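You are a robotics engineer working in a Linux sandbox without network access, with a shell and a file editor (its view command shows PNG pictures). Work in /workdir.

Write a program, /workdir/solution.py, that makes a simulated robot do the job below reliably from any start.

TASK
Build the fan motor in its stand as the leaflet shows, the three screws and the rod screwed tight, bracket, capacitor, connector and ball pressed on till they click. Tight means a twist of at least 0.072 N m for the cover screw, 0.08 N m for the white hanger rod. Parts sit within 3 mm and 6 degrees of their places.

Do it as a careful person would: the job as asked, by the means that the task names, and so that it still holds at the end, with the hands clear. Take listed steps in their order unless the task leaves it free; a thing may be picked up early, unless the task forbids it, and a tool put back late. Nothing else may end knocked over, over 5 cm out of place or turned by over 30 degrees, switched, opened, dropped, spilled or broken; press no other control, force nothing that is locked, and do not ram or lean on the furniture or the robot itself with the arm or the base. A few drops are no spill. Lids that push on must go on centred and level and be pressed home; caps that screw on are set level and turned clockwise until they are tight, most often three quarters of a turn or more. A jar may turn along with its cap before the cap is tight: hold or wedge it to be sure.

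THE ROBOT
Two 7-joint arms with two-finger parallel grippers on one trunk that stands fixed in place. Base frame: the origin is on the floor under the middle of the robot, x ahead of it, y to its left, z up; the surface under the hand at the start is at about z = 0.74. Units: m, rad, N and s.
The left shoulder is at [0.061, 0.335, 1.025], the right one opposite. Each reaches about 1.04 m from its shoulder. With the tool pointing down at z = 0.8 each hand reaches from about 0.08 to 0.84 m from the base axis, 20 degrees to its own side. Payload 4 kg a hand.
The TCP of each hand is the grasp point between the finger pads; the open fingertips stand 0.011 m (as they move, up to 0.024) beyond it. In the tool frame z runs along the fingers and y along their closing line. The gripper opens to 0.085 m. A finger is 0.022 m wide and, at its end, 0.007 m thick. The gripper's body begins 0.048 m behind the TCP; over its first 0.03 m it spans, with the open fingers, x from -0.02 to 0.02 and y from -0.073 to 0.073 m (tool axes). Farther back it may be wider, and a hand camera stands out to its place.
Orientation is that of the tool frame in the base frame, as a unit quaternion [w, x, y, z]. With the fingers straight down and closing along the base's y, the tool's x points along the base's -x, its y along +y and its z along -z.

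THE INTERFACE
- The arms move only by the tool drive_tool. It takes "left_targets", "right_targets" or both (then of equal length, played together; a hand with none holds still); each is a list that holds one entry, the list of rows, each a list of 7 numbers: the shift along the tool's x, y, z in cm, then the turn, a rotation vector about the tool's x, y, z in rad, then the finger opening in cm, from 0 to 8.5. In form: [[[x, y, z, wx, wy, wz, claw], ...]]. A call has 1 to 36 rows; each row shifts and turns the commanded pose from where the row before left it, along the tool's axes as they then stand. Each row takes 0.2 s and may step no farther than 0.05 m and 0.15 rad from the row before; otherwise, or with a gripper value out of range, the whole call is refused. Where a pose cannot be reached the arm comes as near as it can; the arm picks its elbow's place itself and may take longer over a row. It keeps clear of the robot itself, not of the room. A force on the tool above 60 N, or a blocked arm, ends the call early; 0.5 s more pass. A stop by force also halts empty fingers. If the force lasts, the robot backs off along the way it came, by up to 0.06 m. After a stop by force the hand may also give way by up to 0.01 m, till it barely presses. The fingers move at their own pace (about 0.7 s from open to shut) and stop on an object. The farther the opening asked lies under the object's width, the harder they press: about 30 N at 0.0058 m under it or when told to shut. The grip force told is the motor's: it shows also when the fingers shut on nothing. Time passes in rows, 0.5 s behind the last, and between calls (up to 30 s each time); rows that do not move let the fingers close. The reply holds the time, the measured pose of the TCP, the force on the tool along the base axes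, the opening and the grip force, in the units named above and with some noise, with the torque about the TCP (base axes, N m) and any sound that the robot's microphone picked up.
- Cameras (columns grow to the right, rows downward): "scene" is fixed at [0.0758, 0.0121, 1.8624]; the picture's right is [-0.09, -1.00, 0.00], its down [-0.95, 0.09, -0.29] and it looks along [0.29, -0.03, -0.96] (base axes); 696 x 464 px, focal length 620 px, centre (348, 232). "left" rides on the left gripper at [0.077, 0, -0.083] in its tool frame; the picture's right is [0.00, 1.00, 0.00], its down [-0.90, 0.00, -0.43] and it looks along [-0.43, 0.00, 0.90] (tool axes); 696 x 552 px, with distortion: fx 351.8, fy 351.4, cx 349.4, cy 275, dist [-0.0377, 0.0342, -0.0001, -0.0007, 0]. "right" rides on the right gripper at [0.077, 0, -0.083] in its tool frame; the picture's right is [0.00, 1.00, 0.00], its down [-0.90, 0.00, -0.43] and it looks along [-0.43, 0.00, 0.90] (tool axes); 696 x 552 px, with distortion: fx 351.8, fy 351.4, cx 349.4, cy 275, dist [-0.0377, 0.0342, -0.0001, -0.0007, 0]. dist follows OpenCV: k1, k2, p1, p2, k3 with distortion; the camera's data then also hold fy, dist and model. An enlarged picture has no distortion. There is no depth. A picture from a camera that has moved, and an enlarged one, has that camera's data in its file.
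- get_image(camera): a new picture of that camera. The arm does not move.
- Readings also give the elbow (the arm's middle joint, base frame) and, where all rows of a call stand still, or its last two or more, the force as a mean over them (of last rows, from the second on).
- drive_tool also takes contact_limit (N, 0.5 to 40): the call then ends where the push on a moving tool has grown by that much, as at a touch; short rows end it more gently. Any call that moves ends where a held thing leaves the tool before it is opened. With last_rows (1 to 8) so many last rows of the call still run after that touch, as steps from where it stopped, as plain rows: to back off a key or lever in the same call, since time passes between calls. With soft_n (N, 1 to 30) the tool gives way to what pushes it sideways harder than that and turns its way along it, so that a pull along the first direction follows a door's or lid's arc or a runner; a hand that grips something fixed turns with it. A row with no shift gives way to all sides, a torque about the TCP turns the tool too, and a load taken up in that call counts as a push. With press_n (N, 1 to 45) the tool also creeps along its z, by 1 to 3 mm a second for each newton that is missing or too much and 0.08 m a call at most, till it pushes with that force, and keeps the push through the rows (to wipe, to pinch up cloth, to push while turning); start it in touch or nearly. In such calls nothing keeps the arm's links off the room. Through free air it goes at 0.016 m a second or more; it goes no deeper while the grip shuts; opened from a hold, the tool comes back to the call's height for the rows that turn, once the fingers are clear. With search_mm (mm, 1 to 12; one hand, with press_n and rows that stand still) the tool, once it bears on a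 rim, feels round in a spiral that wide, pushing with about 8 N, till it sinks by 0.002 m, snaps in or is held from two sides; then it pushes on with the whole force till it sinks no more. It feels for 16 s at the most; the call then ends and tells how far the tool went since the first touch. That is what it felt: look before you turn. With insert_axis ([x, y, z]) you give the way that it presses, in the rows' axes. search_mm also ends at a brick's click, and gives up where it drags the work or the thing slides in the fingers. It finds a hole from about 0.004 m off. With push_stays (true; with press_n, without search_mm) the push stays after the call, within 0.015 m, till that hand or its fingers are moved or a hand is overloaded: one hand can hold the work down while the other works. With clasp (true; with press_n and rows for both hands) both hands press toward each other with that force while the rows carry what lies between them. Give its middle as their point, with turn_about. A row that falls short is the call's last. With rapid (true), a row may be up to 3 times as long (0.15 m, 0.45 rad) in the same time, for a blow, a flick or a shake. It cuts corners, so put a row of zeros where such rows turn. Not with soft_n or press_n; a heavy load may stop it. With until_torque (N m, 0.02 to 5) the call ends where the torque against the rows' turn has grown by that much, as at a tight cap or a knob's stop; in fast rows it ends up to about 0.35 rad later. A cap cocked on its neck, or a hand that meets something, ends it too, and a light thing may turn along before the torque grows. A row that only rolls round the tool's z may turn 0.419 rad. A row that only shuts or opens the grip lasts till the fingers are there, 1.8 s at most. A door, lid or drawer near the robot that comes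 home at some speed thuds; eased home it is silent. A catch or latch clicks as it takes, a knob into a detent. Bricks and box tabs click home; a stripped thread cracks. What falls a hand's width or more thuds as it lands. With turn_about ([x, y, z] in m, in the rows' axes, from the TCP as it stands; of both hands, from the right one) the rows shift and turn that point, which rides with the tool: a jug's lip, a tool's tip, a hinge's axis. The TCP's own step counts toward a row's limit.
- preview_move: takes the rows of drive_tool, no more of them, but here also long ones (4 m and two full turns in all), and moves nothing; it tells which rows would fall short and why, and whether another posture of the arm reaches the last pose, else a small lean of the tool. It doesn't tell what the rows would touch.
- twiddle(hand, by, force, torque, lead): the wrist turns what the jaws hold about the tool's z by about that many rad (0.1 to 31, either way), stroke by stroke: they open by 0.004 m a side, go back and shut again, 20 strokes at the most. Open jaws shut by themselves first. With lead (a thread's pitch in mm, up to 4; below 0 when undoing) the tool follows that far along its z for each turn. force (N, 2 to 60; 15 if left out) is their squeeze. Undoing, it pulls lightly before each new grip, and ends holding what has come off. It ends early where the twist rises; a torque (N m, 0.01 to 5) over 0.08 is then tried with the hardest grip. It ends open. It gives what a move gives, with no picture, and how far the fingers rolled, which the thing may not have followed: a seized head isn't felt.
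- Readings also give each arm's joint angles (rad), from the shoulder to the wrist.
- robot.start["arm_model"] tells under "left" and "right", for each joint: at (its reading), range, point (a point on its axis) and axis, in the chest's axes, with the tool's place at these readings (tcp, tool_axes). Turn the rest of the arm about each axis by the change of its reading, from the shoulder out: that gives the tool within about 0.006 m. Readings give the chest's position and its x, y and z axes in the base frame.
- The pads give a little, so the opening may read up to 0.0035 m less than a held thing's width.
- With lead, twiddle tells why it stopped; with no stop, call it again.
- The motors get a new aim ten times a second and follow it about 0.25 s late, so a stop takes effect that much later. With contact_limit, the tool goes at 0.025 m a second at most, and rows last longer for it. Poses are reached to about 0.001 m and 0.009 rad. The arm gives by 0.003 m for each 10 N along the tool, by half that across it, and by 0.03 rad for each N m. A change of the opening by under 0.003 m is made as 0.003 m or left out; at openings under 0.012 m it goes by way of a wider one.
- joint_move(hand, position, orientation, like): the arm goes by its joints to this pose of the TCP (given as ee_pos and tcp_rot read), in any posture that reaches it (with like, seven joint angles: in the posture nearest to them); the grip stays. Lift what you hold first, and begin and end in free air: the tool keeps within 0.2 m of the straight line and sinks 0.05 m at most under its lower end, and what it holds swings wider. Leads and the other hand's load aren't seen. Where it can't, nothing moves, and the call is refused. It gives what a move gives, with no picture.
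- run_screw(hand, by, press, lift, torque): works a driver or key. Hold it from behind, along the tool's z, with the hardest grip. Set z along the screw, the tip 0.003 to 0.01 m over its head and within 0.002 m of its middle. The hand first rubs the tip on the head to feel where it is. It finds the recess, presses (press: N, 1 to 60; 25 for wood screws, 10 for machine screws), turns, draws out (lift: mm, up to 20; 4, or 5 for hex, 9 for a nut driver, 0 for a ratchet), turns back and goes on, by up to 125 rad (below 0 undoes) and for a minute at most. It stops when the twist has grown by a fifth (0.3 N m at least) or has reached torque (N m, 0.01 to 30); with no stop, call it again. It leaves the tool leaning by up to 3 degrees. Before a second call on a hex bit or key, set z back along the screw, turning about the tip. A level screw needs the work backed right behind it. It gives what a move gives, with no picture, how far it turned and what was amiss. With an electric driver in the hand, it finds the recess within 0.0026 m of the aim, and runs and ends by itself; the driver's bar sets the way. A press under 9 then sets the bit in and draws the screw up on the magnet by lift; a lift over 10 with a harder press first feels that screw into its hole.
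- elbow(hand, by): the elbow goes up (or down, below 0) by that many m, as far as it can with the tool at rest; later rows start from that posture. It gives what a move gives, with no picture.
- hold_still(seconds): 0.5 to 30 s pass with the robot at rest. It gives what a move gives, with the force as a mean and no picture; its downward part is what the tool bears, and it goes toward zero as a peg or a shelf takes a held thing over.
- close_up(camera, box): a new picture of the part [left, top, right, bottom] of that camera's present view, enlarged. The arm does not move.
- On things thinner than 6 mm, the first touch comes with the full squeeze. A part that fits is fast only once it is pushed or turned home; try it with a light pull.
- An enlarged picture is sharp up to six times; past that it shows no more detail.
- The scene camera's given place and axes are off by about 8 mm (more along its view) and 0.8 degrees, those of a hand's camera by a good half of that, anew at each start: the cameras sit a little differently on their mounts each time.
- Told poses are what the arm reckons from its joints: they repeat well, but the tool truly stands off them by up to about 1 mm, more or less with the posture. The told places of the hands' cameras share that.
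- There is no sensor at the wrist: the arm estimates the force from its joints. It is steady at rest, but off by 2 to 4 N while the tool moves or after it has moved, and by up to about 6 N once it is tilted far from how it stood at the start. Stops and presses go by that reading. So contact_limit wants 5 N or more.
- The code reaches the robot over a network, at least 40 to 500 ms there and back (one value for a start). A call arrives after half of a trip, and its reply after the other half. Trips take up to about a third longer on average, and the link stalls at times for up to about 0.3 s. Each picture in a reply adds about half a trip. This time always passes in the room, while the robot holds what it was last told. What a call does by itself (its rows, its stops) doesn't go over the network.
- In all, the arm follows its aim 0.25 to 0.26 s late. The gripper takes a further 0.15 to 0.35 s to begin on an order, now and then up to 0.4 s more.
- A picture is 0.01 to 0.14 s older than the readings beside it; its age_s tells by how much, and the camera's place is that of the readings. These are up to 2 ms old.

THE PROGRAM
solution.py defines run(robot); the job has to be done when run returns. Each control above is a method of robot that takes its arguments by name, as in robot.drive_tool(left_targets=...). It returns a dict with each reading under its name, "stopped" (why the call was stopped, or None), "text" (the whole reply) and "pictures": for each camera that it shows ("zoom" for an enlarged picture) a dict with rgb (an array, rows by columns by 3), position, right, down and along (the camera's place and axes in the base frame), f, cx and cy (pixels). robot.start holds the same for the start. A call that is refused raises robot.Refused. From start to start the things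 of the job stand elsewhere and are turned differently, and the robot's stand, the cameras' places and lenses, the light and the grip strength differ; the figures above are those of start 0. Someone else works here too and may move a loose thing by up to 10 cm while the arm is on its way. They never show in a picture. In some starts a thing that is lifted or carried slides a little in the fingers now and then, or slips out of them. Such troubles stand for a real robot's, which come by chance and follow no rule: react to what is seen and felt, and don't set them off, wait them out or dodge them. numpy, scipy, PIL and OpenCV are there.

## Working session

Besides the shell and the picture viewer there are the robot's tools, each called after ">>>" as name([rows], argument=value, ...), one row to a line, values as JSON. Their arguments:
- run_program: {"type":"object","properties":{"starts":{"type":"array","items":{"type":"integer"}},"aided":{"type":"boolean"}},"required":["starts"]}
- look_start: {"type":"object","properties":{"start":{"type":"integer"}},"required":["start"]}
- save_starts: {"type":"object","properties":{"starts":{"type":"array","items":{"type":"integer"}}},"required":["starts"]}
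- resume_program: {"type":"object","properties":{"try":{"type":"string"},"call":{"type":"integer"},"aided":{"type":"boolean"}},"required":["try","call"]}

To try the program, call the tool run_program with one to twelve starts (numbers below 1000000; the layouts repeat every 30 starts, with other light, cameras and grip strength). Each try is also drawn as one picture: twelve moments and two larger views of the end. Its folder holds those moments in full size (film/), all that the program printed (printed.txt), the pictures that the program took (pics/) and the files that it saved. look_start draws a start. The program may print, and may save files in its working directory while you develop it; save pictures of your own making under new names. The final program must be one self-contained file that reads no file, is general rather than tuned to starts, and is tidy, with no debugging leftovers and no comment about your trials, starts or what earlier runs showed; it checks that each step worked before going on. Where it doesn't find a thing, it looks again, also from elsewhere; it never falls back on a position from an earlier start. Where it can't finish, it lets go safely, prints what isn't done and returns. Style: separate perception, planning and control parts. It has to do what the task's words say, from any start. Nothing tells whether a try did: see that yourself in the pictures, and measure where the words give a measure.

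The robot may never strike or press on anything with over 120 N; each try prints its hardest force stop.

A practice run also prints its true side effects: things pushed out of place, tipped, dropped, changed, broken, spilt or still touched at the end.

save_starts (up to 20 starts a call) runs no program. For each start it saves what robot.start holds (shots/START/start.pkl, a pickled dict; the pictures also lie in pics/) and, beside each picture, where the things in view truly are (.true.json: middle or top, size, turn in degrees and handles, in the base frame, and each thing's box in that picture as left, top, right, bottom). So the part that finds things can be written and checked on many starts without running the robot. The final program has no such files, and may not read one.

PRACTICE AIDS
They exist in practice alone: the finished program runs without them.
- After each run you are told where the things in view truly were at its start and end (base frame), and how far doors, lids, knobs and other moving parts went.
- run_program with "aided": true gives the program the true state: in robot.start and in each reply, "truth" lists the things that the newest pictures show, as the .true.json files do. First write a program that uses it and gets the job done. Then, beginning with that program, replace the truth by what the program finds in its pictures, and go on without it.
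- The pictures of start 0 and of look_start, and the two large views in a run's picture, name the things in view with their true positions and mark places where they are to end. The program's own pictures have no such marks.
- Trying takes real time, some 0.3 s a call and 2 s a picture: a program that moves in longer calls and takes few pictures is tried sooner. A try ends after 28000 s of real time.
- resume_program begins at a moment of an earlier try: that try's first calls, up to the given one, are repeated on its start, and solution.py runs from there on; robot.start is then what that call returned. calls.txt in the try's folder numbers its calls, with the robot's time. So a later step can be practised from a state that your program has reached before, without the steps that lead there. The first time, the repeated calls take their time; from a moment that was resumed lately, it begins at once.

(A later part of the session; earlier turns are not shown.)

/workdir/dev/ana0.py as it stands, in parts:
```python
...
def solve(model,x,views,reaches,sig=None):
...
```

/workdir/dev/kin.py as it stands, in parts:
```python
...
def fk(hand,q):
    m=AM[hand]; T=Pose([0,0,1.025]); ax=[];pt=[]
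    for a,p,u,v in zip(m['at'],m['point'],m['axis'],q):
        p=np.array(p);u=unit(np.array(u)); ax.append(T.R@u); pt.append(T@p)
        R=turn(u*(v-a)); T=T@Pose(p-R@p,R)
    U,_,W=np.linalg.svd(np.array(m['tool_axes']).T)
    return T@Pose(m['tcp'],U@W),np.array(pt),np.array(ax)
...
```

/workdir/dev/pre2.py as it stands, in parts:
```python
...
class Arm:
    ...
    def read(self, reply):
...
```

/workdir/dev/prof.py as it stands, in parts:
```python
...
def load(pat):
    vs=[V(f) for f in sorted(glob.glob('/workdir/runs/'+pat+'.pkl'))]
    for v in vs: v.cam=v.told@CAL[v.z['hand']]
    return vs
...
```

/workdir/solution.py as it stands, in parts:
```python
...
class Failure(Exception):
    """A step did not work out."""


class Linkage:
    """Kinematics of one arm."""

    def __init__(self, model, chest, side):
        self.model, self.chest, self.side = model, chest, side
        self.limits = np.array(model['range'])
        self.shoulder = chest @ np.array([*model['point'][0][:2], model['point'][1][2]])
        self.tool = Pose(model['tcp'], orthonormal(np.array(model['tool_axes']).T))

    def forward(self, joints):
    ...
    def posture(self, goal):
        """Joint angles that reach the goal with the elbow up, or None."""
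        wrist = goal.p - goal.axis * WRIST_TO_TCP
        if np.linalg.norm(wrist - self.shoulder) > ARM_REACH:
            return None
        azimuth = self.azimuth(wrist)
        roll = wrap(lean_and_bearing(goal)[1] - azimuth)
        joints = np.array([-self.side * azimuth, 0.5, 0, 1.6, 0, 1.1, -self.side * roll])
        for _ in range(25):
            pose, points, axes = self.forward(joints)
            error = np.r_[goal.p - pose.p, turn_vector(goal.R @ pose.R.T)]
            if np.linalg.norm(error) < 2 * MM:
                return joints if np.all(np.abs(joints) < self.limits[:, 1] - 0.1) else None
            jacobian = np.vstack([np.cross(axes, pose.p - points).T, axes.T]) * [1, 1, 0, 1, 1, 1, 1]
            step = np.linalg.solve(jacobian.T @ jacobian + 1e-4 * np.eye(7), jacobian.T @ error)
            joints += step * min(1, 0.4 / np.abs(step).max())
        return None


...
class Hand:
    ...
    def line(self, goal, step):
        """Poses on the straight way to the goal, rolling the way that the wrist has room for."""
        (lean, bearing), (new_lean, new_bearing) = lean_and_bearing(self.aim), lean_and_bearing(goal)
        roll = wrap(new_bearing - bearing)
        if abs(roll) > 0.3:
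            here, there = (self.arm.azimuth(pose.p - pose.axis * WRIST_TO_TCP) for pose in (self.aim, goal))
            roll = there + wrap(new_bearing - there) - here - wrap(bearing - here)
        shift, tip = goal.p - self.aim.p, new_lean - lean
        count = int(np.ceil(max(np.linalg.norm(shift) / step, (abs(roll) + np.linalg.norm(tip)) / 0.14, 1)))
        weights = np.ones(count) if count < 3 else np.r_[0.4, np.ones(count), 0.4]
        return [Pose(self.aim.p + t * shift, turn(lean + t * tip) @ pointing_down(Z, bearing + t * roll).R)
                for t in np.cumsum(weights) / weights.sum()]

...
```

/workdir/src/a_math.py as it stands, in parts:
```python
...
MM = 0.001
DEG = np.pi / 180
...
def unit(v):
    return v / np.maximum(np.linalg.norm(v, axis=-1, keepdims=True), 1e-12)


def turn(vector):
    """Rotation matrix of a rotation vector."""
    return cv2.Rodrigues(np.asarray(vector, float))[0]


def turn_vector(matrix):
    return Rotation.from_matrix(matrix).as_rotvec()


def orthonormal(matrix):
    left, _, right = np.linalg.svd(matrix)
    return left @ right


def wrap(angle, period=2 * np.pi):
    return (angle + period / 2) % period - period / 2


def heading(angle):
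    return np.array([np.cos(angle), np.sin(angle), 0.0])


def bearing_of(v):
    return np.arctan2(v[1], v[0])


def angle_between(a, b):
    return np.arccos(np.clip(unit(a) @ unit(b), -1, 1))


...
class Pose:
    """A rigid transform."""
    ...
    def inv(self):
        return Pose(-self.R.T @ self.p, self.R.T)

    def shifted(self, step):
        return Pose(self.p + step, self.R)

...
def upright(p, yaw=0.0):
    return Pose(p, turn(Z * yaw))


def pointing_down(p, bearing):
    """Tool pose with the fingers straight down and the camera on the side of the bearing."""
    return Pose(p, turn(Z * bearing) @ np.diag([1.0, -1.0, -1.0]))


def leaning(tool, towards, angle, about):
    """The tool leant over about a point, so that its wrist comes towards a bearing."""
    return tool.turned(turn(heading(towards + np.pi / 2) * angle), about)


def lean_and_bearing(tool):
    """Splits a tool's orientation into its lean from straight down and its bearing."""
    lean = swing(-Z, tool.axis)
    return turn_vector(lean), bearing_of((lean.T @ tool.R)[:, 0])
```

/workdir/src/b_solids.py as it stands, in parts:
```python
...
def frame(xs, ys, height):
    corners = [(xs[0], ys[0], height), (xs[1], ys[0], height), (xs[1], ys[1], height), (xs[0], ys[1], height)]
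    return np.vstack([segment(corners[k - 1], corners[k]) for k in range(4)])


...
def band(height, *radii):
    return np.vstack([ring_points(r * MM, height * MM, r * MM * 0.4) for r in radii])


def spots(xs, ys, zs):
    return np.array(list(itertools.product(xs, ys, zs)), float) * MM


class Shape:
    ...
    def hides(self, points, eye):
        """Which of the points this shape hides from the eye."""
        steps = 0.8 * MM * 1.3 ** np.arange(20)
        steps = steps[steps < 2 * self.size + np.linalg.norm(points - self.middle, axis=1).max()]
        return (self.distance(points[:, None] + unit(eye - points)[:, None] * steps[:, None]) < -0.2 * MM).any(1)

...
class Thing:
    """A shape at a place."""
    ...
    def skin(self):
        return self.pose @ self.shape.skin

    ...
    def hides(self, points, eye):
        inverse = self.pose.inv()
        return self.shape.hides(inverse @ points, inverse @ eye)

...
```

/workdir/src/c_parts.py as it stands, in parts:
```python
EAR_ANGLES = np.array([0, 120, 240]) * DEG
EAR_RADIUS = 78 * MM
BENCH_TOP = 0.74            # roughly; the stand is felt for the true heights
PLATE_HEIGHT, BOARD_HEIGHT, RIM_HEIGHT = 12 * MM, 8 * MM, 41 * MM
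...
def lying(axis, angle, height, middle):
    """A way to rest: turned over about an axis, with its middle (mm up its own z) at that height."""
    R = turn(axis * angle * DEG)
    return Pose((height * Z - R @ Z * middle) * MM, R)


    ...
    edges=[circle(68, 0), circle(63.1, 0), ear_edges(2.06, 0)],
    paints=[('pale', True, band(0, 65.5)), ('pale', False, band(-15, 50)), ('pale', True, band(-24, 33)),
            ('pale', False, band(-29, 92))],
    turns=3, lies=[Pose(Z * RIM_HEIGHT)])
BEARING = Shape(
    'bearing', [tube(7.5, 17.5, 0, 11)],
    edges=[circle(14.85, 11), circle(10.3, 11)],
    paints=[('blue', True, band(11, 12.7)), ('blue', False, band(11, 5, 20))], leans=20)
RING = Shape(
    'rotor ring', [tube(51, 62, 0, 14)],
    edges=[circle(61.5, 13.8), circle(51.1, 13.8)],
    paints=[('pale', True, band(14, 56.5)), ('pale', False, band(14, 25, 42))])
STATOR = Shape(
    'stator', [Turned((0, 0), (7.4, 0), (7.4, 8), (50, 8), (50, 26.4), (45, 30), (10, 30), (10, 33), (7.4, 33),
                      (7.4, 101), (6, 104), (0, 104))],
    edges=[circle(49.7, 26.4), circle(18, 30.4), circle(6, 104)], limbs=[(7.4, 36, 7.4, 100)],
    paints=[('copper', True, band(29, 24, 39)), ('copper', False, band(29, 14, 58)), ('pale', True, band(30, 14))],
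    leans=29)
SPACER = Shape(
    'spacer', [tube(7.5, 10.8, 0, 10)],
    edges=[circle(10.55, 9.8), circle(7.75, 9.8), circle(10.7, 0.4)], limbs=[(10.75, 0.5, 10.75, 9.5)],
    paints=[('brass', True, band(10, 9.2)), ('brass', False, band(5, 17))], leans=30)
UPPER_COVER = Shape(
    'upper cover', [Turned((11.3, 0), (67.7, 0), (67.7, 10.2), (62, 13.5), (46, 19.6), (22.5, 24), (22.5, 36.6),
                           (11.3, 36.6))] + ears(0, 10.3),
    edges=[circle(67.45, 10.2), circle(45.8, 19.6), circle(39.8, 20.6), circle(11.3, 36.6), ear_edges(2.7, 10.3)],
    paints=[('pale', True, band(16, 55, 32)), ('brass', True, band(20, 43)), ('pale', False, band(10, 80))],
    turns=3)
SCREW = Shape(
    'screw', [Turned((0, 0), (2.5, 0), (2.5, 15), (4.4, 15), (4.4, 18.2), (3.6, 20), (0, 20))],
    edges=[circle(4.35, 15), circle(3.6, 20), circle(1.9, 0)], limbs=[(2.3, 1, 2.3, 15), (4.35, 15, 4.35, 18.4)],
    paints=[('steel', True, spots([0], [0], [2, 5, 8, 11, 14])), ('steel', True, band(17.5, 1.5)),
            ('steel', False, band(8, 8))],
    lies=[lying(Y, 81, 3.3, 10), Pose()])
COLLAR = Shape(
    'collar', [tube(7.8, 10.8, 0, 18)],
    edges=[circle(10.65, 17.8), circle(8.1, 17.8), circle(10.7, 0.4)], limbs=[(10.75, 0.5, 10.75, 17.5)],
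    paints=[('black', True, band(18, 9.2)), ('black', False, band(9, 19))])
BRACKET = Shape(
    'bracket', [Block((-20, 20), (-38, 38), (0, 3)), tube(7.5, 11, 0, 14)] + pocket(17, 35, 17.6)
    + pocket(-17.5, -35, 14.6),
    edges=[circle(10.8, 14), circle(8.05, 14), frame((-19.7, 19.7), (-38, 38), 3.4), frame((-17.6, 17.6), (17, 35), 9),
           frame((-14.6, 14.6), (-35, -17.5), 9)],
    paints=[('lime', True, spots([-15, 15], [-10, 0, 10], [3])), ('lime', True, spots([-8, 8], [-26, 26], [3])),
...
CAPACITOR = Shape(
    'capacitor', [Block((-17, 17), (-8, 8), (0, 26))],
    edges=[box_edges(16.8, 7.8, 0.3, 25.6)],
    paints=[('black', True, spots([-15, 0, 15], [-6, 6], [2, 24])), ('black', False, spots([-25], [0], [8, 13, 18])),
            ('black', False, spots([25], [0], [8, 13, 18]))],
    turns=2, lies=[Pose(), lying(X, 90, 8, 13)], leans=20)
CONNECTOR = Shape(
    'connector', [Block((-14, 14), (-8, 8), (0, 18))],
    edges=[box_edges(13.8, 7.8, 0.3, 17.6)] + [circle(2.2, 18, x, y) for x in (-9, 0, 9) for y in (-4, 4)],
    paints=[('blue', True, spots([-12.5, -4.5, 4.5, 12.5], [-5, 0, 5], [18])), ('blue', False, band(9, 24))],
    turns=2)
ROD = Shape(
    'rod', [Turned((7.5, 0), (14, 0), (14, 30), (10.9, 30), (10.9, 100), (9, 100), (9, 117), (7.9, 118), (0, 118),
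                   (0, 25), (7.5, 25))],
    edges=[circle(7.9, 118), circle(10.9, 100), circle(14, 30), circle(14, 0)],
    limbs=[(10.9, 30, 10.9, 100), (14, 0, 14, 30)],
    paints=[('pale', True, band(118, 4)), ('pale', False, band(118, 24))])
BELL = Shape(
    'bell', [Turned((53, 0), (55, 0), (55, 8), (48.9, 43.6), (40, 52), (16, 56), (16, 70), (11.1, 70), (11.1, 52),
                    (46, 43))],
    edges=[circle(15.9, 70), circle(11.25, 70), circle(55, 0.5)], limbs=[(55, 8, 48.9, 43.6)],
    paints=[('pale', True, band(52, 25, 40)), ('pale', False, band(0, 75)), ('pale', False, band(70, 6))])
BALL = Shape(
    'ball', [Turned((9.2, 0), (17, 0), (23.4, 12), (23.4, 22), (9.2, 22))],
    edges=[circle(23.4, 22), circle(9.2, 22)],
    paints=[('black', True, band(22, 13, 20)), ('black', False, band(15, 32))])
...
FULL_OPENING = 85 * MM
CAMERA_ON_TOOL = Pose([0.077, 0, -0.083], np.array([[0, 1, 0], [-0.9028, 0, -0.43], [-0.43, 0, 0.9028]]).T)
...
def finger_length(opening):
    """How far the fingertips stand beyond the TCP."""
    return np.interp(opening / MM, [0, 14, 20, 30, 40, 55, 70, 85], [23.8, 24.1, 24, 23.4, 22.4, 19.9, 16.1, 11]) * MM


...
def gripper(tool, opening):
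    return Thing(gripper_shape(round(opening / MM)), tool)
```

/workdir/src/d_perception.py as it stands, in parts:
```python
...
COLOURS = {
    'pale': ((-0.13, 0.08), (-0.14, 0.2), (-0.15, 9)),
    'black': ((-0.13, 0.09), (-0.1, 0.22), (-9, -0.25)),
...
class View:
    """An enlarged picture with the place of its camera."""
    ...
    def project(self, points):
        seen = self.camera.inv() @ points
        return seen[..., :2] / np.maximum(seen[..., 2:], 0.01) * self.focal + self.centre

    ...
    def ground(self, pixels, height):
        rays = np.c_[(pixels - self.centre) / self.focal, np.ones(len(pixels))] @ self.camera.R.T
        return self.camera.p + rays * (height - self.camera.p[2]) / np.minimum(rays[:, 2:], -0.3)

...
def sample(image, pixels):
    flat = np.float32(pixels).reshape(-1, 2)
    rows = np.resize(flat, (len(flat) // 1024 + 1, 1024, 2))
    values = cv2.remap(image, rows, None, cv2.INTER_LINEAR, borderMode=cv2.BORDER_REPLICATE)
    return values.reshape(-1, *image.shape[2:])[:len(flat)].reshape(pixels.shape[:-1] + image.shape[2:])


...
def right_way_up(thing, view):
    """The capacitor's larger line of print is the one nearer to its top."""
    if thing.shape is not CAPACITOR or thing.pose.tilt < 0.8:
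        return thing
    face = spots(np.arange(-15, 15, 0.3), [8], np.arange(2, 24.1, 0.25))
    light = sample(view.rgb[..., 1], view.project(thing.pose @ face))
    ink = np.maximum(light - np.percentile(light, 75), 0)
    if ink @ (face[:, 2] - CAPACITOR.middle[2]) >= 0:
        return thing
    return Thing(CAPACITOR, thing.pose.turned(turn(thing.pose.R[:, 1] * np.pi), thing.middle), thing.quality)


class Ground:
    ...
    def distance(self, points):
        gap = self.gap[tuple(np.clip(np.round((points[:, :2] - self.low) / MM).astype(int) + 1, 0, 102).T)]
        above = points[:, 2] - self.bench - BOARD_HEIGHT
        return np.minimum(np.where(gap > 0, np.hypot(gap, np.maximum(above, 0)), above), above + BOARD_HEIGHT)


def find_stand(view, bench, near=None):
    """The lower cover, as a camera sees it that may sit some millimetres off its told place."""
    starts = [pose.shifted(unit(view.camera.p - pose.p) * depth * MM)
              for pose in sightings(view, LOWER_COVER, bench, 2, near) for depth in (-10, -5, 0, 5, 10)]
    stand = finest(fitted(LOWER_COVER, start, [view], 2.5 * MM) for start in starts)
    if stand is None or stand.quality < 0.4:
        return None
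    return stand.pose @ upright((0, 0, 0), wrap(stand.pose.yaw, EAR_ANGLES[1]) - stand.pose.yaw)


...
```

View /tmp/m1.png

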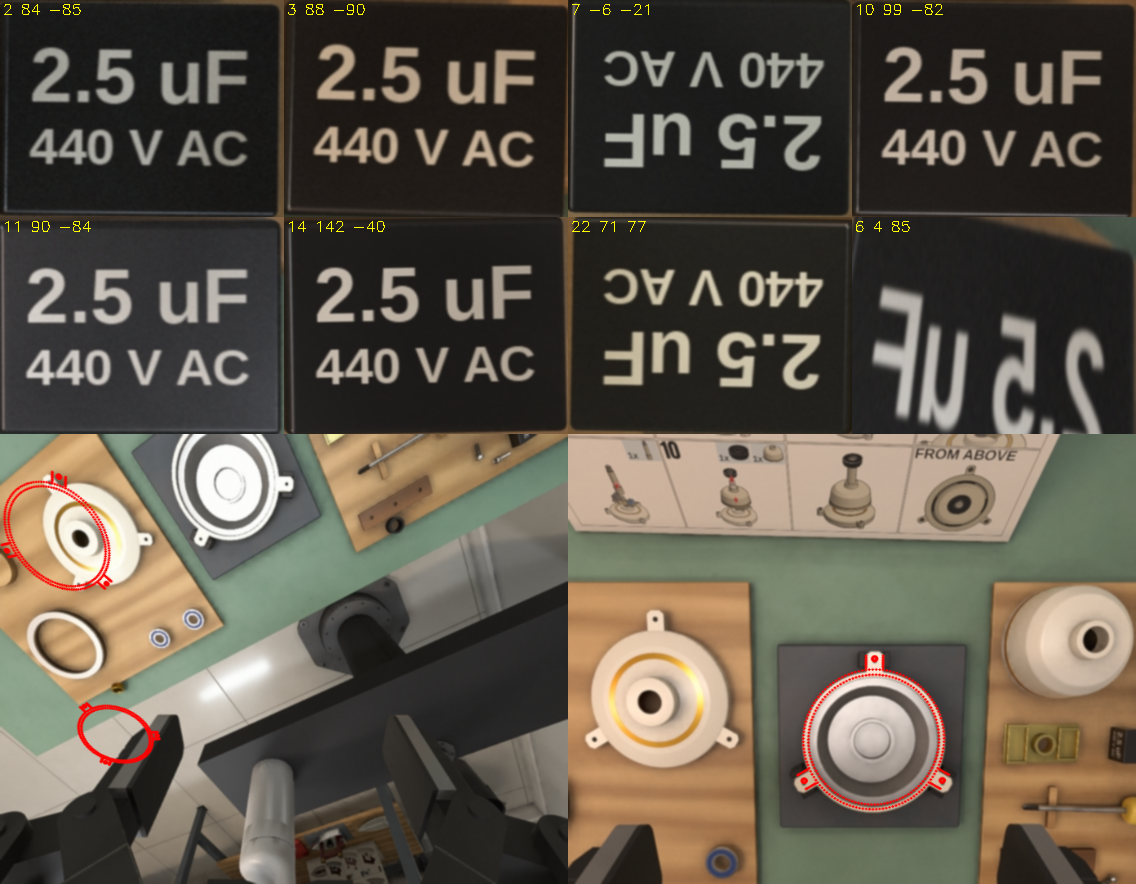

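```bash
cd /workdir; python3 - <<'E'
def sub(f,a,b):
    s=open(f).read(); assert a in s,a; open(f,'w').write(s.replace(a,b))
f='src/d_perception.py'
sub(f,'''    face = spots(np.arange(-15, 15, 0.3), [8], np.arange(2, 24.1, 0.25))
    light = sample(view.rgb[..., 1], view.project(thing.pose @ face))
    ink = np.maximum(light - np.percentile(light, 75), 0)
    if ink @ (face[:, 2] - CAPACITOR.middle[2]) >= 0:
        return thing
''','''    face = spots(np.arange(-13, 13, 0.25), [8], np.linspace(3, 23, 100))
    ink = sample(view.rgb[..., 1], view.project(thing.pose @ face)).reshape(-1, 100).std(0)
    rows = np.flatnonzero(ink > 0.5 * ink.max())
    if np.diff(rows, append=0).argmax() < len(rows) / 2:
        return thing
''')
sub(f,"    'pale': (","    'light': ((-0.4, 0.4), (-0.4, 0.4), (0.05, 9)),\n    'pale': (")
sub('src/c_parts.py',"""paints=[('pale', True, band(0, 65.5)), ('pale', False, band(-15, 50)), ('pale', True, band(-24, 33)),
            ('pale', False, band(-29, 92))],""","""paints=[('light', True, band(0, 65.5)), ('light', True, band(-24, 10, 33)), ('light', False, band(-29, 92))],""")
E
cat > src/e_planning.py <<'E'


# ======================================================================================
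# Planning
# ======================================================================================

class Failure(Exception):
    """A step did not work out."""


WRIST_TO_TCP, ARM_REACH, ARM_FOLDED = 0.3095, 0.712, 0.27


class Linkage:
    """Kinematics of one arm."""

    def __init__(self, model, chest, side):
        self.chest, self.side, self.limits = chest, side, np.array(model['range'])
        self.at, self.points, self.axes = np.array(model['at']), np.array(model['point']), unit(np.array(model['axis']))
        self.shoulder = chest @ np.r_[self.points[0, :2], self.points[1, 2]]
        self.tool = Pose(model['tcp'], orthonormal(np.array(model['tool_axes']).T))

    def forward(self, joints):
        p, R, points, axes = self.chest.p, self.chest.R, [], []
        for point, axis, angle in zip(self.points, self.axes, joints - self.at):
            points.append(p + R @ point)
            axes.append(R @ axis)
            R = R @ turn(axis * angle)
            p = points[-1] - R @ point
        return Pose(p, R) @ self.tool, np.array(points), np.array(axes)

    def wrist(self, tool):
        """The way from the shoulder to the wrist."""
        return tool.p - tool.axis * WRIST_TO_TCP - self.shoulder

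    def azimuth(self, point):
        return bearing_of(point - self.shoulder)

    def roll(self, tool):
        """How far the hand's camera is turned from the side away from the shoulder."""
        return wrap(lean_and_bearing(tool)[1] - bearing_of(self.wrist(tool)))

    def spans(self, tool):
        return ARM_FOLDED < np.linalg.norm(self.wrist(tool)) < ARM_REACH

    def posture(self, goal):
        """Joint angles that reach the goal with the elbow up, or None."""
        if not self.spans(goal):
            return None
        joints = np.array([-self.side * bearing_of(self.wrist(goal)), 0.5, 0, 1.6, 0, 1.1, -self.side * self.roll(goal)])
        for _ in range(20):
            pose, points, axes = self.forward(joints)
            error = np.r_[goal.p - pose.p, turn_vector(goal.R @ pose.R.T)]
            if np.linalg.norm(error) < 3 * MM:
                return joints if np.all(np.abs(joints) < self.limits[:, 1] - 0.1) else None
            jacobian = np.vstack([np.cross(axes, pose.p - points).T, axes.T]) * [1, 1, 0, 1, 1, 1, 1]
            step = np.linalg.solve(jacobian.T @ jacobian + 1e-4 * np.eye(7), jacobian.T @ error)
            joints += step * min(1, 0.5 / np.abs(step).max())
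        return None

    def reaches(self, *goals):
        return all(map(self.spans, goals)) and all(self.posture(goal) is not None for goal in goals)

    def drawn_in(self, tool):
        """The pose, brought towards the shoulder as far as the arm needs."""
        wrist = self.wrist(tool)
        excess = np.hypot(*wrist[:2]) - np.sqrt(max((ARM_REACH - 5 * MM) ** 2 - wrist[2] ** 2, 0))
        return tool.shifted(-heading(bearing_of(wrist)) * max(excess, 0))

    def line(self, start, goal, step, turn_step=0.14):
        """Poses on the straight way to the goal, rolling the way that the wrist has room for."""
        (lean, bearing), (new_lean, new_bearing) = lean_and_bearing(start), lean_and_bearing(goal)
        roll = wrap(new_bearing - bearing)
        if abs(roll) > 0.3:
            roll = bearing_of(self.wrist(goal)) + self.roll(goal) - bearing_of(self.wrist(start)) - self.roll(start)
        shift, tip = goal.p - start.p, new_lean - lean
        count = int(max(np.linalg.norm(shift) / step, (abs(roll) + np.linalg.norm(tip)) / turn_step)) + 1
        weights = np.ones(count) if count < 3 else np.r_[0.4, np.ones(count), 0.4]
        return [Pose(start.p + t * shift, turn(lean + t * tip) @ pointing_down(Z, bearing + t * roll).R)
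                for t in np.cumsum(weights) / weights.sum()]


class Scene:
    """What is known to be where."""

    def __init__(self):
        self.motor = None       # the lower cover's pose
        self.loose, self.fixtures, self.built = [], [], {}

    @property
    def bench(self):
        return self.motor.p[2] - RIM_HEIGHT if self.motor else BENCH_TOP

    @property
    def things(self):
        return [*self.loose, *self.fixtures, *self.built.values()]

    def near(self, point, radius, but=None):
        return [thing for thing in self.things
                if thing is not but and np.linalg.norm(thing.middle - point) < radius + thing.shape.size]

    def free_spots(self, shape, near, but=None):
        """Places on the boards with room round them, the best first."""
        spots_ = [self.motor.p * [1, 1, 0] + [x, y * side, self.bench + BOARD_HEIGHT] for side in (-1, 1)
                  for x in np.arange(-0.11, 0.11, 0.015) for y in np.arange(0.17, 0.42, 0.015)]
        others = [thing for thing in self.things if thing is not but]
        gaps = np.min([thing.distance(np.array(spots_) + Z * 7 * MM) for thing in others], axis=0) - shape.size
        merit = np.minimum(gaps, 0.045) - 0.08 * np.linalg.norm(spots_ - near, axis=1)
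        return [spots_[k] for k in np.argsort(-merit) if gaps[k] > 0.01]


def room(points, things, enough=0.03):
    """The least distance of the points from the things, as far as it is less than enough."""
    for thing in things:
        offsets = points - thing.middle
        near = points[np.einsum('ij,ij->i', offsets, offsets) < (thing.shape.size + max(enough, 0)) ** 2]
        if len(near):
            enough = min(enough, thing.distance(near).min())
    return enough


def crowding(gap, wanted):
    """The cost of having less room than wanted."""
    return 3 * max(0, 1 - gap / wanted) ** 2


def cheapest(options, judge):
    """The best of (cost, option) pairs. The judge gives a further cost and a result, or None for no good."""
    least, best = np.inf, None
    for cost, option in sorted(options, key=lambda pair: pair[0]):
        if cost >= least - 0.1:
            break
        verdict = judge(option)
        if verdict and cost + verdict[0] < least:
            least, best = cost + verdict[0], verdict[1]
    return least, best


def route(arm, start, goal, outline, things, floor):
    """Waypoints up, across and down for a hand whose outline, with what it holds, is given in its tool frame."""
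    def clear(a, b, margin):
        way = arm.line(a, b, 15 * MM, 0.15)
        points = np.vstack([pose @ outline for pose in way])
        return all(map(arm.spans, way)) and points[:, 2].min() > floor + margin and room(points, things, margin) >= margin

    ends = min(room(pose @ outline, things) for pose in (start, goal))
    for margin in (20 * MM, 8 * MM):
        for height in max(start.p[2], goal.p[2]) + np.array([0, 0.02, 0.04, 0.07, 0.1, 0.14, 0.19, 0.25, 0.32]):
            up, over = (arm.drawn_in(pose.shifted(Z * (height - pose.p[2]))) for pose in (start, goal))
            near = np.linalg.norm((goal.p - start.p)[:2]) < 15 * MM and np.trace(goal.R.T @ start.R) > 2.97
            slight = min(ends - MM, 2 * MM)
            if clear(up, over, slight if near else margin) and clear(start, up, slight) and clear(over, goal, slight):
                return [pose for pose, last in ((up, start), (over, goal)) if np.linalg.norm(pose.p - last.p) > MM] + [goal]
    raise Failure(f'there is no free way to {goal.p.round(3)}')


def viewpoint(arm, now, outline, things, point, distance, slant):
    """A tool pose from which the hand's camera sees the point from that distance and slant."""
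    azimuth, bearing_now = arm.azimuth(point), lean_and_bearing(now)[1]
    others = [thing for thing in things if thing.distance(point[None])[0] > 12 * MM]

    def judge(option):
        bearing, lean, farther = option
        eye = point + (distance + farther) * (heading(bearing) * np.sin(slant) + Z * np.cos(slant))
        tool = pointing_down(Z, bearing)
        tool = leaning(tool.shifted(eye - tool @ CAMERA_ON_TOOL.p), azimuth + np.pi, lean, eye)
        seen = (tool @ CAMERA_ON_TOOL).inv() @ point
        if not arm.spans(tool) or not -0.45 < seen[1] / seen[2] < 0.33 or abs(seen[0] / seen[2]) > 0.5:
            return None
        if room(tool @ outline, things) < 15 * MM or not arm.reaches(tool):
            return None
        return 2 * any(thing.hides(point[None], eye)[0] for thing in others), tool

    bearings = [bearing_now] + [azimuth + k * 30 * DEG for k in range(-5, 6)]
    options = [(0.3 * abs(wrap(bearing - azimuth)) + 0.4 * abs(wrap(bearing - bearing_now)) + 3 * lean + 12 * farther,
                (bearing, lean, farther))
               for bearing in bearings for lean in np.arange(0, 41, 8) * DEG for farther in (0, 0.03, 0.07, 0.12)]
    tool = cheapest(options, judge)[1]
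    if tool is None:
        raise Failure(f'{point.round(3)} cannot be looked at')
    return tool


# A way to take a thing that rests in one of its lies. Figures are in mm, in the frame of its footing: the
# width between the pads, the heights that the fingertips may have, the point between them and its shifts
# along the pads, and the bearings of the camera's side in degrees.
Hold = namedtuple('Hold', 'width tips centre shifts bearings leans', defaults=[(0, 0), (0,), range(0, 360, 15), 30])
Grasp = namedtuple('Grasp', 'hand tool width opening')

ACROSS_X, ACROSS_Y = (90, 270), (0, 180)

# Holds with which an upright part can be put into the motor.
WORKING_HOLDS = {
    BEARING: [Hold(35, (6, 4.5, 7.5))],
    RING: [Hold(11, (1.5,), 56.5 * heading((k + 90) * DEG)[:2], bearings=(k, k + 180), leans=0) for k in range(0, 360, 20)],
    STATOR: [Hold(14.8, (62, 72), leans=50)],
    SPACER: [Hold(21.5, (3.5, 2, 5.5), leans=40)],
    UPPER_COVER: [Hold(45, (27, 29))],
    SCREW: [Hold(8.8, (12,), leans=0)],
    COLLAR: [Hold(21.5, (8, 11), shifts=(0, -6, 6))],
    BRACKET: [Hold(21.6, (4.5, 7), bearings=[k + j for k in ACROSS_X for j in (0, -15, 15, -30, 30)])],
    CAPACITOR: [Hold(34, (12, 15), bearings=ACROSS_X, shifts=(0, -5, 5))],
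    CONNECTOR: [Hold(28, (8.5, 11), bearings=ACROSS_X, shifts=(0, -5, 5))],
    ROD: [Hold(21.8, (72,))],
    BELL: [Hold(32, (58, 61))],
    BALL: [Hold(46.8, (12, 14))],
}

# Holds by the foot of a lying part, which leave its top free for the other hand.
PASSING_HOLDS = {
    SCREW: [Hold(5, (0.7,), (-12, 0), bearings=ACROSS_Y, leans=0)],
    CAPACITOR: [Hold(34, (3, 5, 8), (0, 14), bearings=ACROSS_X, leans=30)],
}

# Holds that only serve to lay a part down where there is more room; upright and lying.
SHIFTING_HOLDS = {
    (SCREW, True): [Hold(8.8, (0.7, 2.5), (x, 0), bearings=ACROSS_Y, leans=10) for x in (0, 8, 15)]
    + [Hold(20, (0.7,), bearings=ACROSS_X, shifts=(0, -7, 7), leans=10)],
    (CAPACITOR, True): [Hold(34, (3, 8, 11), bearings=ACROSS_X, shifts=(0, -10, 10, -16, 16)),
                        Hold(26, (3, 8, 11), bearings=ACROSS_Y, shifts=(0, -10, 10, -18, 18))],
    (CAPACITOR, False): [Hold(16, (12, 18), bearings=ACROSS_Y, shifts=(0, -10, 10))],
    (CONNECTOR, False): [Hold(16, (8, 12), bearings=ACROSS_Y, shifts=(0, -10, 10))],
    (BRACKET, False): [Hold(39.4, (1.5,), (0, y), bearings=ACROSS_X) for y in (0, -25, 25)],
}


def tool_poses(holds, footing):
    """All tool poses that the holds allow, with their costs and widths."""
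    for hold in holds:
        width, leans = hold.width * MM, range(-hold.leans, hold.leans + 1, 10)
        for (rank, tips), shift, bearing, lean in itertools.product(enumerate(hold.tips), hold.shifts, hold.bearings, leans):
            contact = np.r_[hold.centre, tips + 4] * MM + heading(bearing * DEG) * shift * MM
            tool = pointing_down(contact + Z * (finger_length(width) - 4 * MM), bearing * DEG)
            tool = footing @ leaning(tool, bearing * DEG, lean * DEG, contact)
            yield 0.3 * rank + 0.08 * abs(shift) + 0.05 * abs(lean) + 1.2 * angle_between(tool.axis, -Z), tool, width


def plan_grasp(hands, thing, holds, scene, ground, sequel):
    """The best grasp of a thing. The sequel gives the cost of going on from a grasp, or None."""
    others = scene.near(thing.middle, 0.2, but=thing)

    def judge(grasp):
        hand, tool, width, opening = grasp
        if not hand.arm.spans(tool):
            return None
        wide, shut = gripper(tool, opening).skin, gripper(tool, width + 2 * MM).skin
        sunk = wide + tool.axis * (finger_length(width) - finger_length(opening))
        if ground.distance(sunk).min() < 0.4 * MM or room(shut, [thing], MM) < -0.4 * MM:
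            return None
        gap = room(np.vstack([wide, shut]), others, 6 * MM)
        if gap > 0.8 * MM:
            gap = room(np.vstack([wide + Z * lift * MM for lift in (0, 5, 12, 24, 45)]), [thing, *others], gap)
        if gap < 0.8 * MM or not hand.arm.reaches(tool, above(tool, thing)):
            return None
        further = sequel(grasp)
        return None if further is None else (further + crowding(gap, 5 * MM), grasp)

    options = [(cost + 0.25 * abs(hand.arm.roll(tool)) + 0.4 * narrow + hand.reluctance(thing.middle),
                Grasp(hand, tool, width, width + play * MM))
               for cost, tool, width in tool_poses(holds, thing.footing) for hand in hands
               for narrow, play in enumerate((14, 8, 4.5))]
    return cheapest(options, judge)[1]


def above(tool, thing):
    """The pose from which the fingers go down over a thing, and to which they lift it."""
    return tool.shifted(Z * max(thing.skin[:, 2].max() + 0.035 - tool.p[2], 0.03))


def plan_setting(arm, shape, carried, opening, seat, things, rise, slack, turns):
    """The best tool pose for putting a part on its seat, given its pose in the tool. The part comes down from
    that rise, and the fingers may be stopped as far above as the slack."""
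    def judge(tool):
        if not arm.spans(tool):
            return None
        outline = gripper(tool, opening).skin
        gap = room(np.vstack([outline + Z * lift for lift in np.linspace(slack, rise, 4)]), things, 3 * MM)
        if gap < -0.3 * MM or not arm.reaches(tool, tool.shifted(Z * rise)):
            return None
        return crowding(gap + MM, 4 * MM), tool

    yaws = np.arange(turns or 18) * 2 * np.pi / (turns or 18)
    tools = [seat @ upright((0, 0, 0), yaw) @ carried.inv() for yaw in yaws]
    return cheapest([(0.25 * abs(arm.roll(tool)), tool) for tool in tools], judge)


def plan_meeting(giver, taker, shape, carried, width, scene, fits):
    """Where one hand shows the top of a part to the other, each leaning to its own side; and the taker's
    pose in the part's frame. The taker closes across the giver's fingers, if the part allows."""
    hold, things = WORKING_HOLDS[shape][0], scene.things
    inward = carried.inv().axis * [1, 1, 0]
    taken_width = hold.width * MM
    origin = Z * (hold.tips[0] * MM + finger_length(taken_width))
    bearings = np.array(hold.bearings) * DEG if shape.turns else bearing_of(inward) + np.array([-1, 1]) * np.pi / 2

    def judge(option):
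        spot, towards, lean, bearing = option
        top = heading(towards) * np.sin(lean) + Z * np.cos(lean)
        fingers = heading(towards) * np.cos(lean) - Z * np.sin(lean)
        R = np.c_[fingers, np.cross(top, fingers), top] @ turn(-Z * bearing_of(inward))
        part, grip = Pose(spot - R @ shape.middle, R), pointing_down(origin, bearing)
        showing, taking = part @ carried.inv(), part @ grip
        if not (giver.arm.spans(showing) and taker.arm.spans(taking)):
            return None
        giving, outline = gripper(showing, width + 8 * MM), gripper(taking, taken_width + 10 * MM).skin
        gap = room(np.vstack([giving.skin, outline]), things, 0.04)
        if gap < 0.02 or room(outline, [giving], MM) < 0.5 * MM or outline[:, 2].min() < scene.bench + 0.04:
            return None
        if not (giver.arm.reaches(showing) and taker.arm.reaches(taking, *backed_off(taking))) or not fits(grip):
            return None
        return crowding(gap, 0.04) + 0.25 * (abs(giver.arm.roll(showing)) + abs(taker.arm.roll(taking))), (showing, grip)

    spots_ = [scene.motor.p + [x, y, z] for x in (-0.1, -0.03, 0.04) for y in (-0.3, -0.2, 0.2) for z in (0.04, 0.08, 0.13)]
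    options = [(12 * (spot[2] - scene.bench) + 3 * abs(spot[1]) + abs(swerve) + 2 * abs(lean - 45) * DEG,
                (spot, taker.side * np.pi / 2 + swerve, lean * DEG, bearing))
               for spot in spots_ for swerve in (0, -0.4, 0.4) for lean in (45, 35, 55) for bearing in bearings]
    return cheapest(options, judge)[1]


def backed_off(taking):
    """Two poses from which the taker looks at a part that is shown to it; it goes in from the second."""
    return taking @ Pose([-0.05, 0, -0.06]), taking @ Pose([0, 0, -0.035])


# A step of the leaflet. The part is set on its mate, at that offset (mm); it enters at the height of the
# mouth, counts as in when it stops within the entry above its seat, and the fingers may stop it that high.
Step = namedtuple('Step', 'name shape mate offset mouth entry finish')


def leaflet_steps():
    screws = [Step(f'screw {k + 1}', SCREW, 'upper cover', (*(EAR_RADIUS / MM * heading(angle))[:2], -4.7), 10.3, 11,
                   'tighten screw') for k, angle in enumerate(EAR_ANGLES)]
    return [
        Step('lower bearing', BEARING, 'lower cover', (0, 0, -23.5), -16, 4.5, None),
        Step('rotor ring', RING, 'lower cover', (0, 0, -7), 0, 9, None),
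        Step('stator', STATOR, 'lower bearing', (0, 0, 2.5), 23, 4, None),
        Step('spacer', SPACER, 'stator', (0, 0, 33), 104, 4, None),
        Step('upper bearing', BEARING, 'stator', (0, 0, 43), 104, 4, None),
        Step('upper cover', UPPER_COVER, 'lower cover', (0, 0, 0), 72, 3, None),
        *screws,
        Step('collar', COLLAR, 'stator', (0, 0, 54), 104, 6, None),
        Step('bracket', BRACKET, 'stator', (0, 0, 72), 104, 8, 'snap'),
        Step('capacitor', CAPACITOR, 'bracket', (0, 26, 3), 32, 4.5, 'snap'),
        Step('connector', CONNECTOR, 'bracket', (0, -26, 3), 32, 4.5, 'snap'),
        Step('rod', ROD, 'stator', (0, 0, 87), 104, 13, 'tighten rod'),
        Step('bell', BELL, 'rod', (0, 0, -23), 118, 22, None),
        Step('ball', BALL, 'rod', (0, 0, 100), 118, 10, 'snap'),
    ]


def seat_of(step, scene):
    """Where a part is to end: under the place where it enters its mate, and square with the motor."""
    mate = scene.built[step.mate]
    x, y, z = np.array(step.offset) * MM
    mouth = mate.pose @ np.array([x, y, step.mouth * MM])
    return upright([*mouth[:2], mate.pose.p[2] + z], mate.pose.yaw if mate.shape.turns else scene.motor.yaw)


def rise_of(step):
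    """How far above its seat a part waits before it goes in."""
    return (step.mouth - step.offset[2] + 8) * MM
E
cat > src/f_control.py <<'E'


# ======================================================================================
# Control: the arms
# ======================================================================================

Load = namedtuple('Load', 'shape pose width')    # a held part, with its pose in the tool frame


class Link:
    """Passes calls on to the robot and keeps its latest readings."""

    def __init__(self, robot):
        self.robot, self.readings, self.snaps = robot, robot.start, 0

    def act(self, control, **arguments):
        try:
            self.readings = getattr(self.robot, control)(**arguments)
        except self.robot.Refused as refusal:
            raise Failure(f'{control} was refused: {refusal}')
        self.snaps += any('heard' in line and ('snap' in line or 'click' in line)
                          for line in self.readings['text'].splitlines())
        return self.readings


class Hand:
    """One arm with its gripper and camera."""

    def __init__(self, link, name):
        self.link, self.name = link, name
        self.side = 1 if name == 'left' else -1
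        start = link.robot.start
        chest = Pose(start['chest position'], orthonormal(np.array(start['chest axes']).T))
        self.arm = Linkage(start['arm_model'][name], chest, self.side)
        self.home = pointing_down([0.30, 0.40 * self.side, 1.08], 0.2 * self.side)
        self.bias = np.zeros(3)     # added to told places, so that both hands agree on the motor
        self.camera_error, self.white = Pose(), np.ones(3)
        self.aim, self.claw, self.load = self.pose, self.opening, None

    def reading(self, what):
        return np.array(self.link.readings[f'{self.name}_{what}'])

    @property
    def pose(self):
        return Pose(self.reading('ee_pos') + self.bias, Rotation.from_quat(np.roll(self.reading('tcp_rot'), -1)).as_matrix())

    @property
    def opening(self):
        return float(self.reading('opening'))

    @property
    def body(self):
        return gripper(self.pose, self.opening)

    @property
    def carried(self):
        return Thing(self.load.shape, self.pose @ self.load.pose)

    @property
    def outline(self):
        """Points on the gripper and on what it holds, in the tool frame."""
        points = gripper(Pose(), max(self.opening, self.claw)).skin[::2]
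        return np.vstack([points, self.load.pose @ self.load.shape.skin[::3]]) if self.load else points

    def holds(self, width):
        return -4 * MM < self.opening - width < 2.5 * MM

    def reluctance(self, point):
        """The cost of sending this hand to a point: it keeps to its own side."""
        return 4 * max(0, -self.side * point[1])

    def play(self, poses, rest=0, **options):
        """Runs through the poses row by row. Tells whether the robot ended that early."""
        rows, claw, way = [], float(np.clip(self.claw, 0, FULL_OPENING)) * 100, [self.aim, *poses]
        for pose in poses:
            step, self.aim = self.aim.inv() @ pose, pose
            rows.append([*(step.p * 100).tolist(), *turn_vector(step.R).tolist(), claw])
        rows += [[0] * 6 + [claw]] * rest
        for first in range(0, len(rows), 36):
            stop = self.link.act('drive_tool', **{f'{self.name}_targets': [rows[first:first + 36]]}, **options)['stopped']
            if stop:
                self.aim = self.pose
                if "row's line" in stop:
                    course = unit(way[-1].p - way[0].p)
                    self.aim = way[-1].shifted(course * ((self.pose.p - way[-1].p) @ course))
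                return True
        return False

    def move(self, goal, step=40 * MM, rest=0):
        """A straight move through free air, in legs short enough to keep the elbow up."""
        poses = self.arm.line(self.aim, goal, step)
        legs = 1 + len(poses) // 16
        for number, leg in enumerate(np.array_split(poses, legs), 1):
            if self.play(leg, rest if number == legs else 0):
                raise Failure(f'the {self.name} hand was stopped: {self.link.readings["stopped"]}')
            miss = self.aim.inv() @ self.pose
            if np.linalg.norm(miss.p) > 8 * MM or np.linalg.norm(turn_vector(miss.R)) > 0.1:
                self.aim = self.pose
                raise Failure(f'the {self.name} hand cannot reach {goal.p.round(3)}')
            if len(poses) > 5:
                self.raise_elbow()

    def raise_elbow(self):
        sideways = unit(np.cross(Z, self.arm.wrist(self.pose)))
        if abs((self.reading('elbow') - self.arm.shoulder) @ sideways) > 0.12:
            self.link.act('elbow', hand=self.name, by=0.3)

    def swing_to(self, goal):
        """A move by the joints, high above the bench, into the posture with the elbow up."""
        self.link.act('joint_move', hand=self.name, position=(goal.p - self.bias).tolist(),
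                      orientation=np.roll(Rotation.from_matrix(goal.R).as_quat(), 1).tolist(),
                      like=self.arm.posture(goal).tolist())
        self.aim = goal if np.linalg.norm(self.pose.p - goal.p) < 3 * MM else self.pose

    def land(self, goal, point, course=-Z, tolerance=0.25 * MM):
        """Comes to the goal along a course, and again with a corrected aim till a point of the tool is on line.
        Gives the correction, which holds good for the way on."""
        correction = np.zeros(3)
        for attempt in range(4):
            if attempt:
                self.move(goal.shifted(correction - course * 5 * MM + unit(miss) * 2 * MM))
            self.move(goal.shifted(correction), step=10 * MM)
            miss = self.pose @ point - goal @ point
            miss -= course * (miss @ course)
            if np.linalg.norm(miss) < tolerance or attempt == 3:
                return correction
            correction -= miss

    def feel(self, way, limit=7):
        """Goes that way until the tool touches something. Tells whether it did."""
        return self.play(self.arm.line(self.aim, self.aim.shifted(way), 4 * MM), contact_limit=limit)

    def steady(self):
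        """The force and the torque on the tool at rest."""
        self.link.act('hold_still', seconds=0.5)
        return self.reading('force'), self.reading('moment')

    def set_claw(self, opening):
        self.claw = opening
        self.play([], rest=1)

    def picture(self, point, radius, others=()):
        """An enlarged picture of what lies within the radius round the point."""
        seen = (self.pose @ CAMERA_ON_TOOL @ self.camera_error).inv() @ point
        lens = self.link.robot.start['pictures'][self.name]
        size = np.array(lens['rgb'].shape[1::-1])
        ray = seen[:2] / seen[2]
        middle = np.array([lens['cx'], lens['cy']]) + lens['f'] * ray * (1 + lens['dist'][0] * ray @ ray)
        half = size * np.clip(radius * lens['f'] * np.linalg.norm(seen) / seen[2] ** 2 / size[1], 1 / 12, 1 / 2)
        middle = np.clip(middle, half, size - half)
        reply = self.link.robot.close_up(camera=self.name, box=np.r_[middle - half, middle + half].tolist())
        picture = dict(reply['pictures']['zoom'])
        picture['position'] = picture['position'] + self.bias
        return View(picture, self.camera_error, self.white, [self.body, *others])
E
```

```text
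(no output)
```

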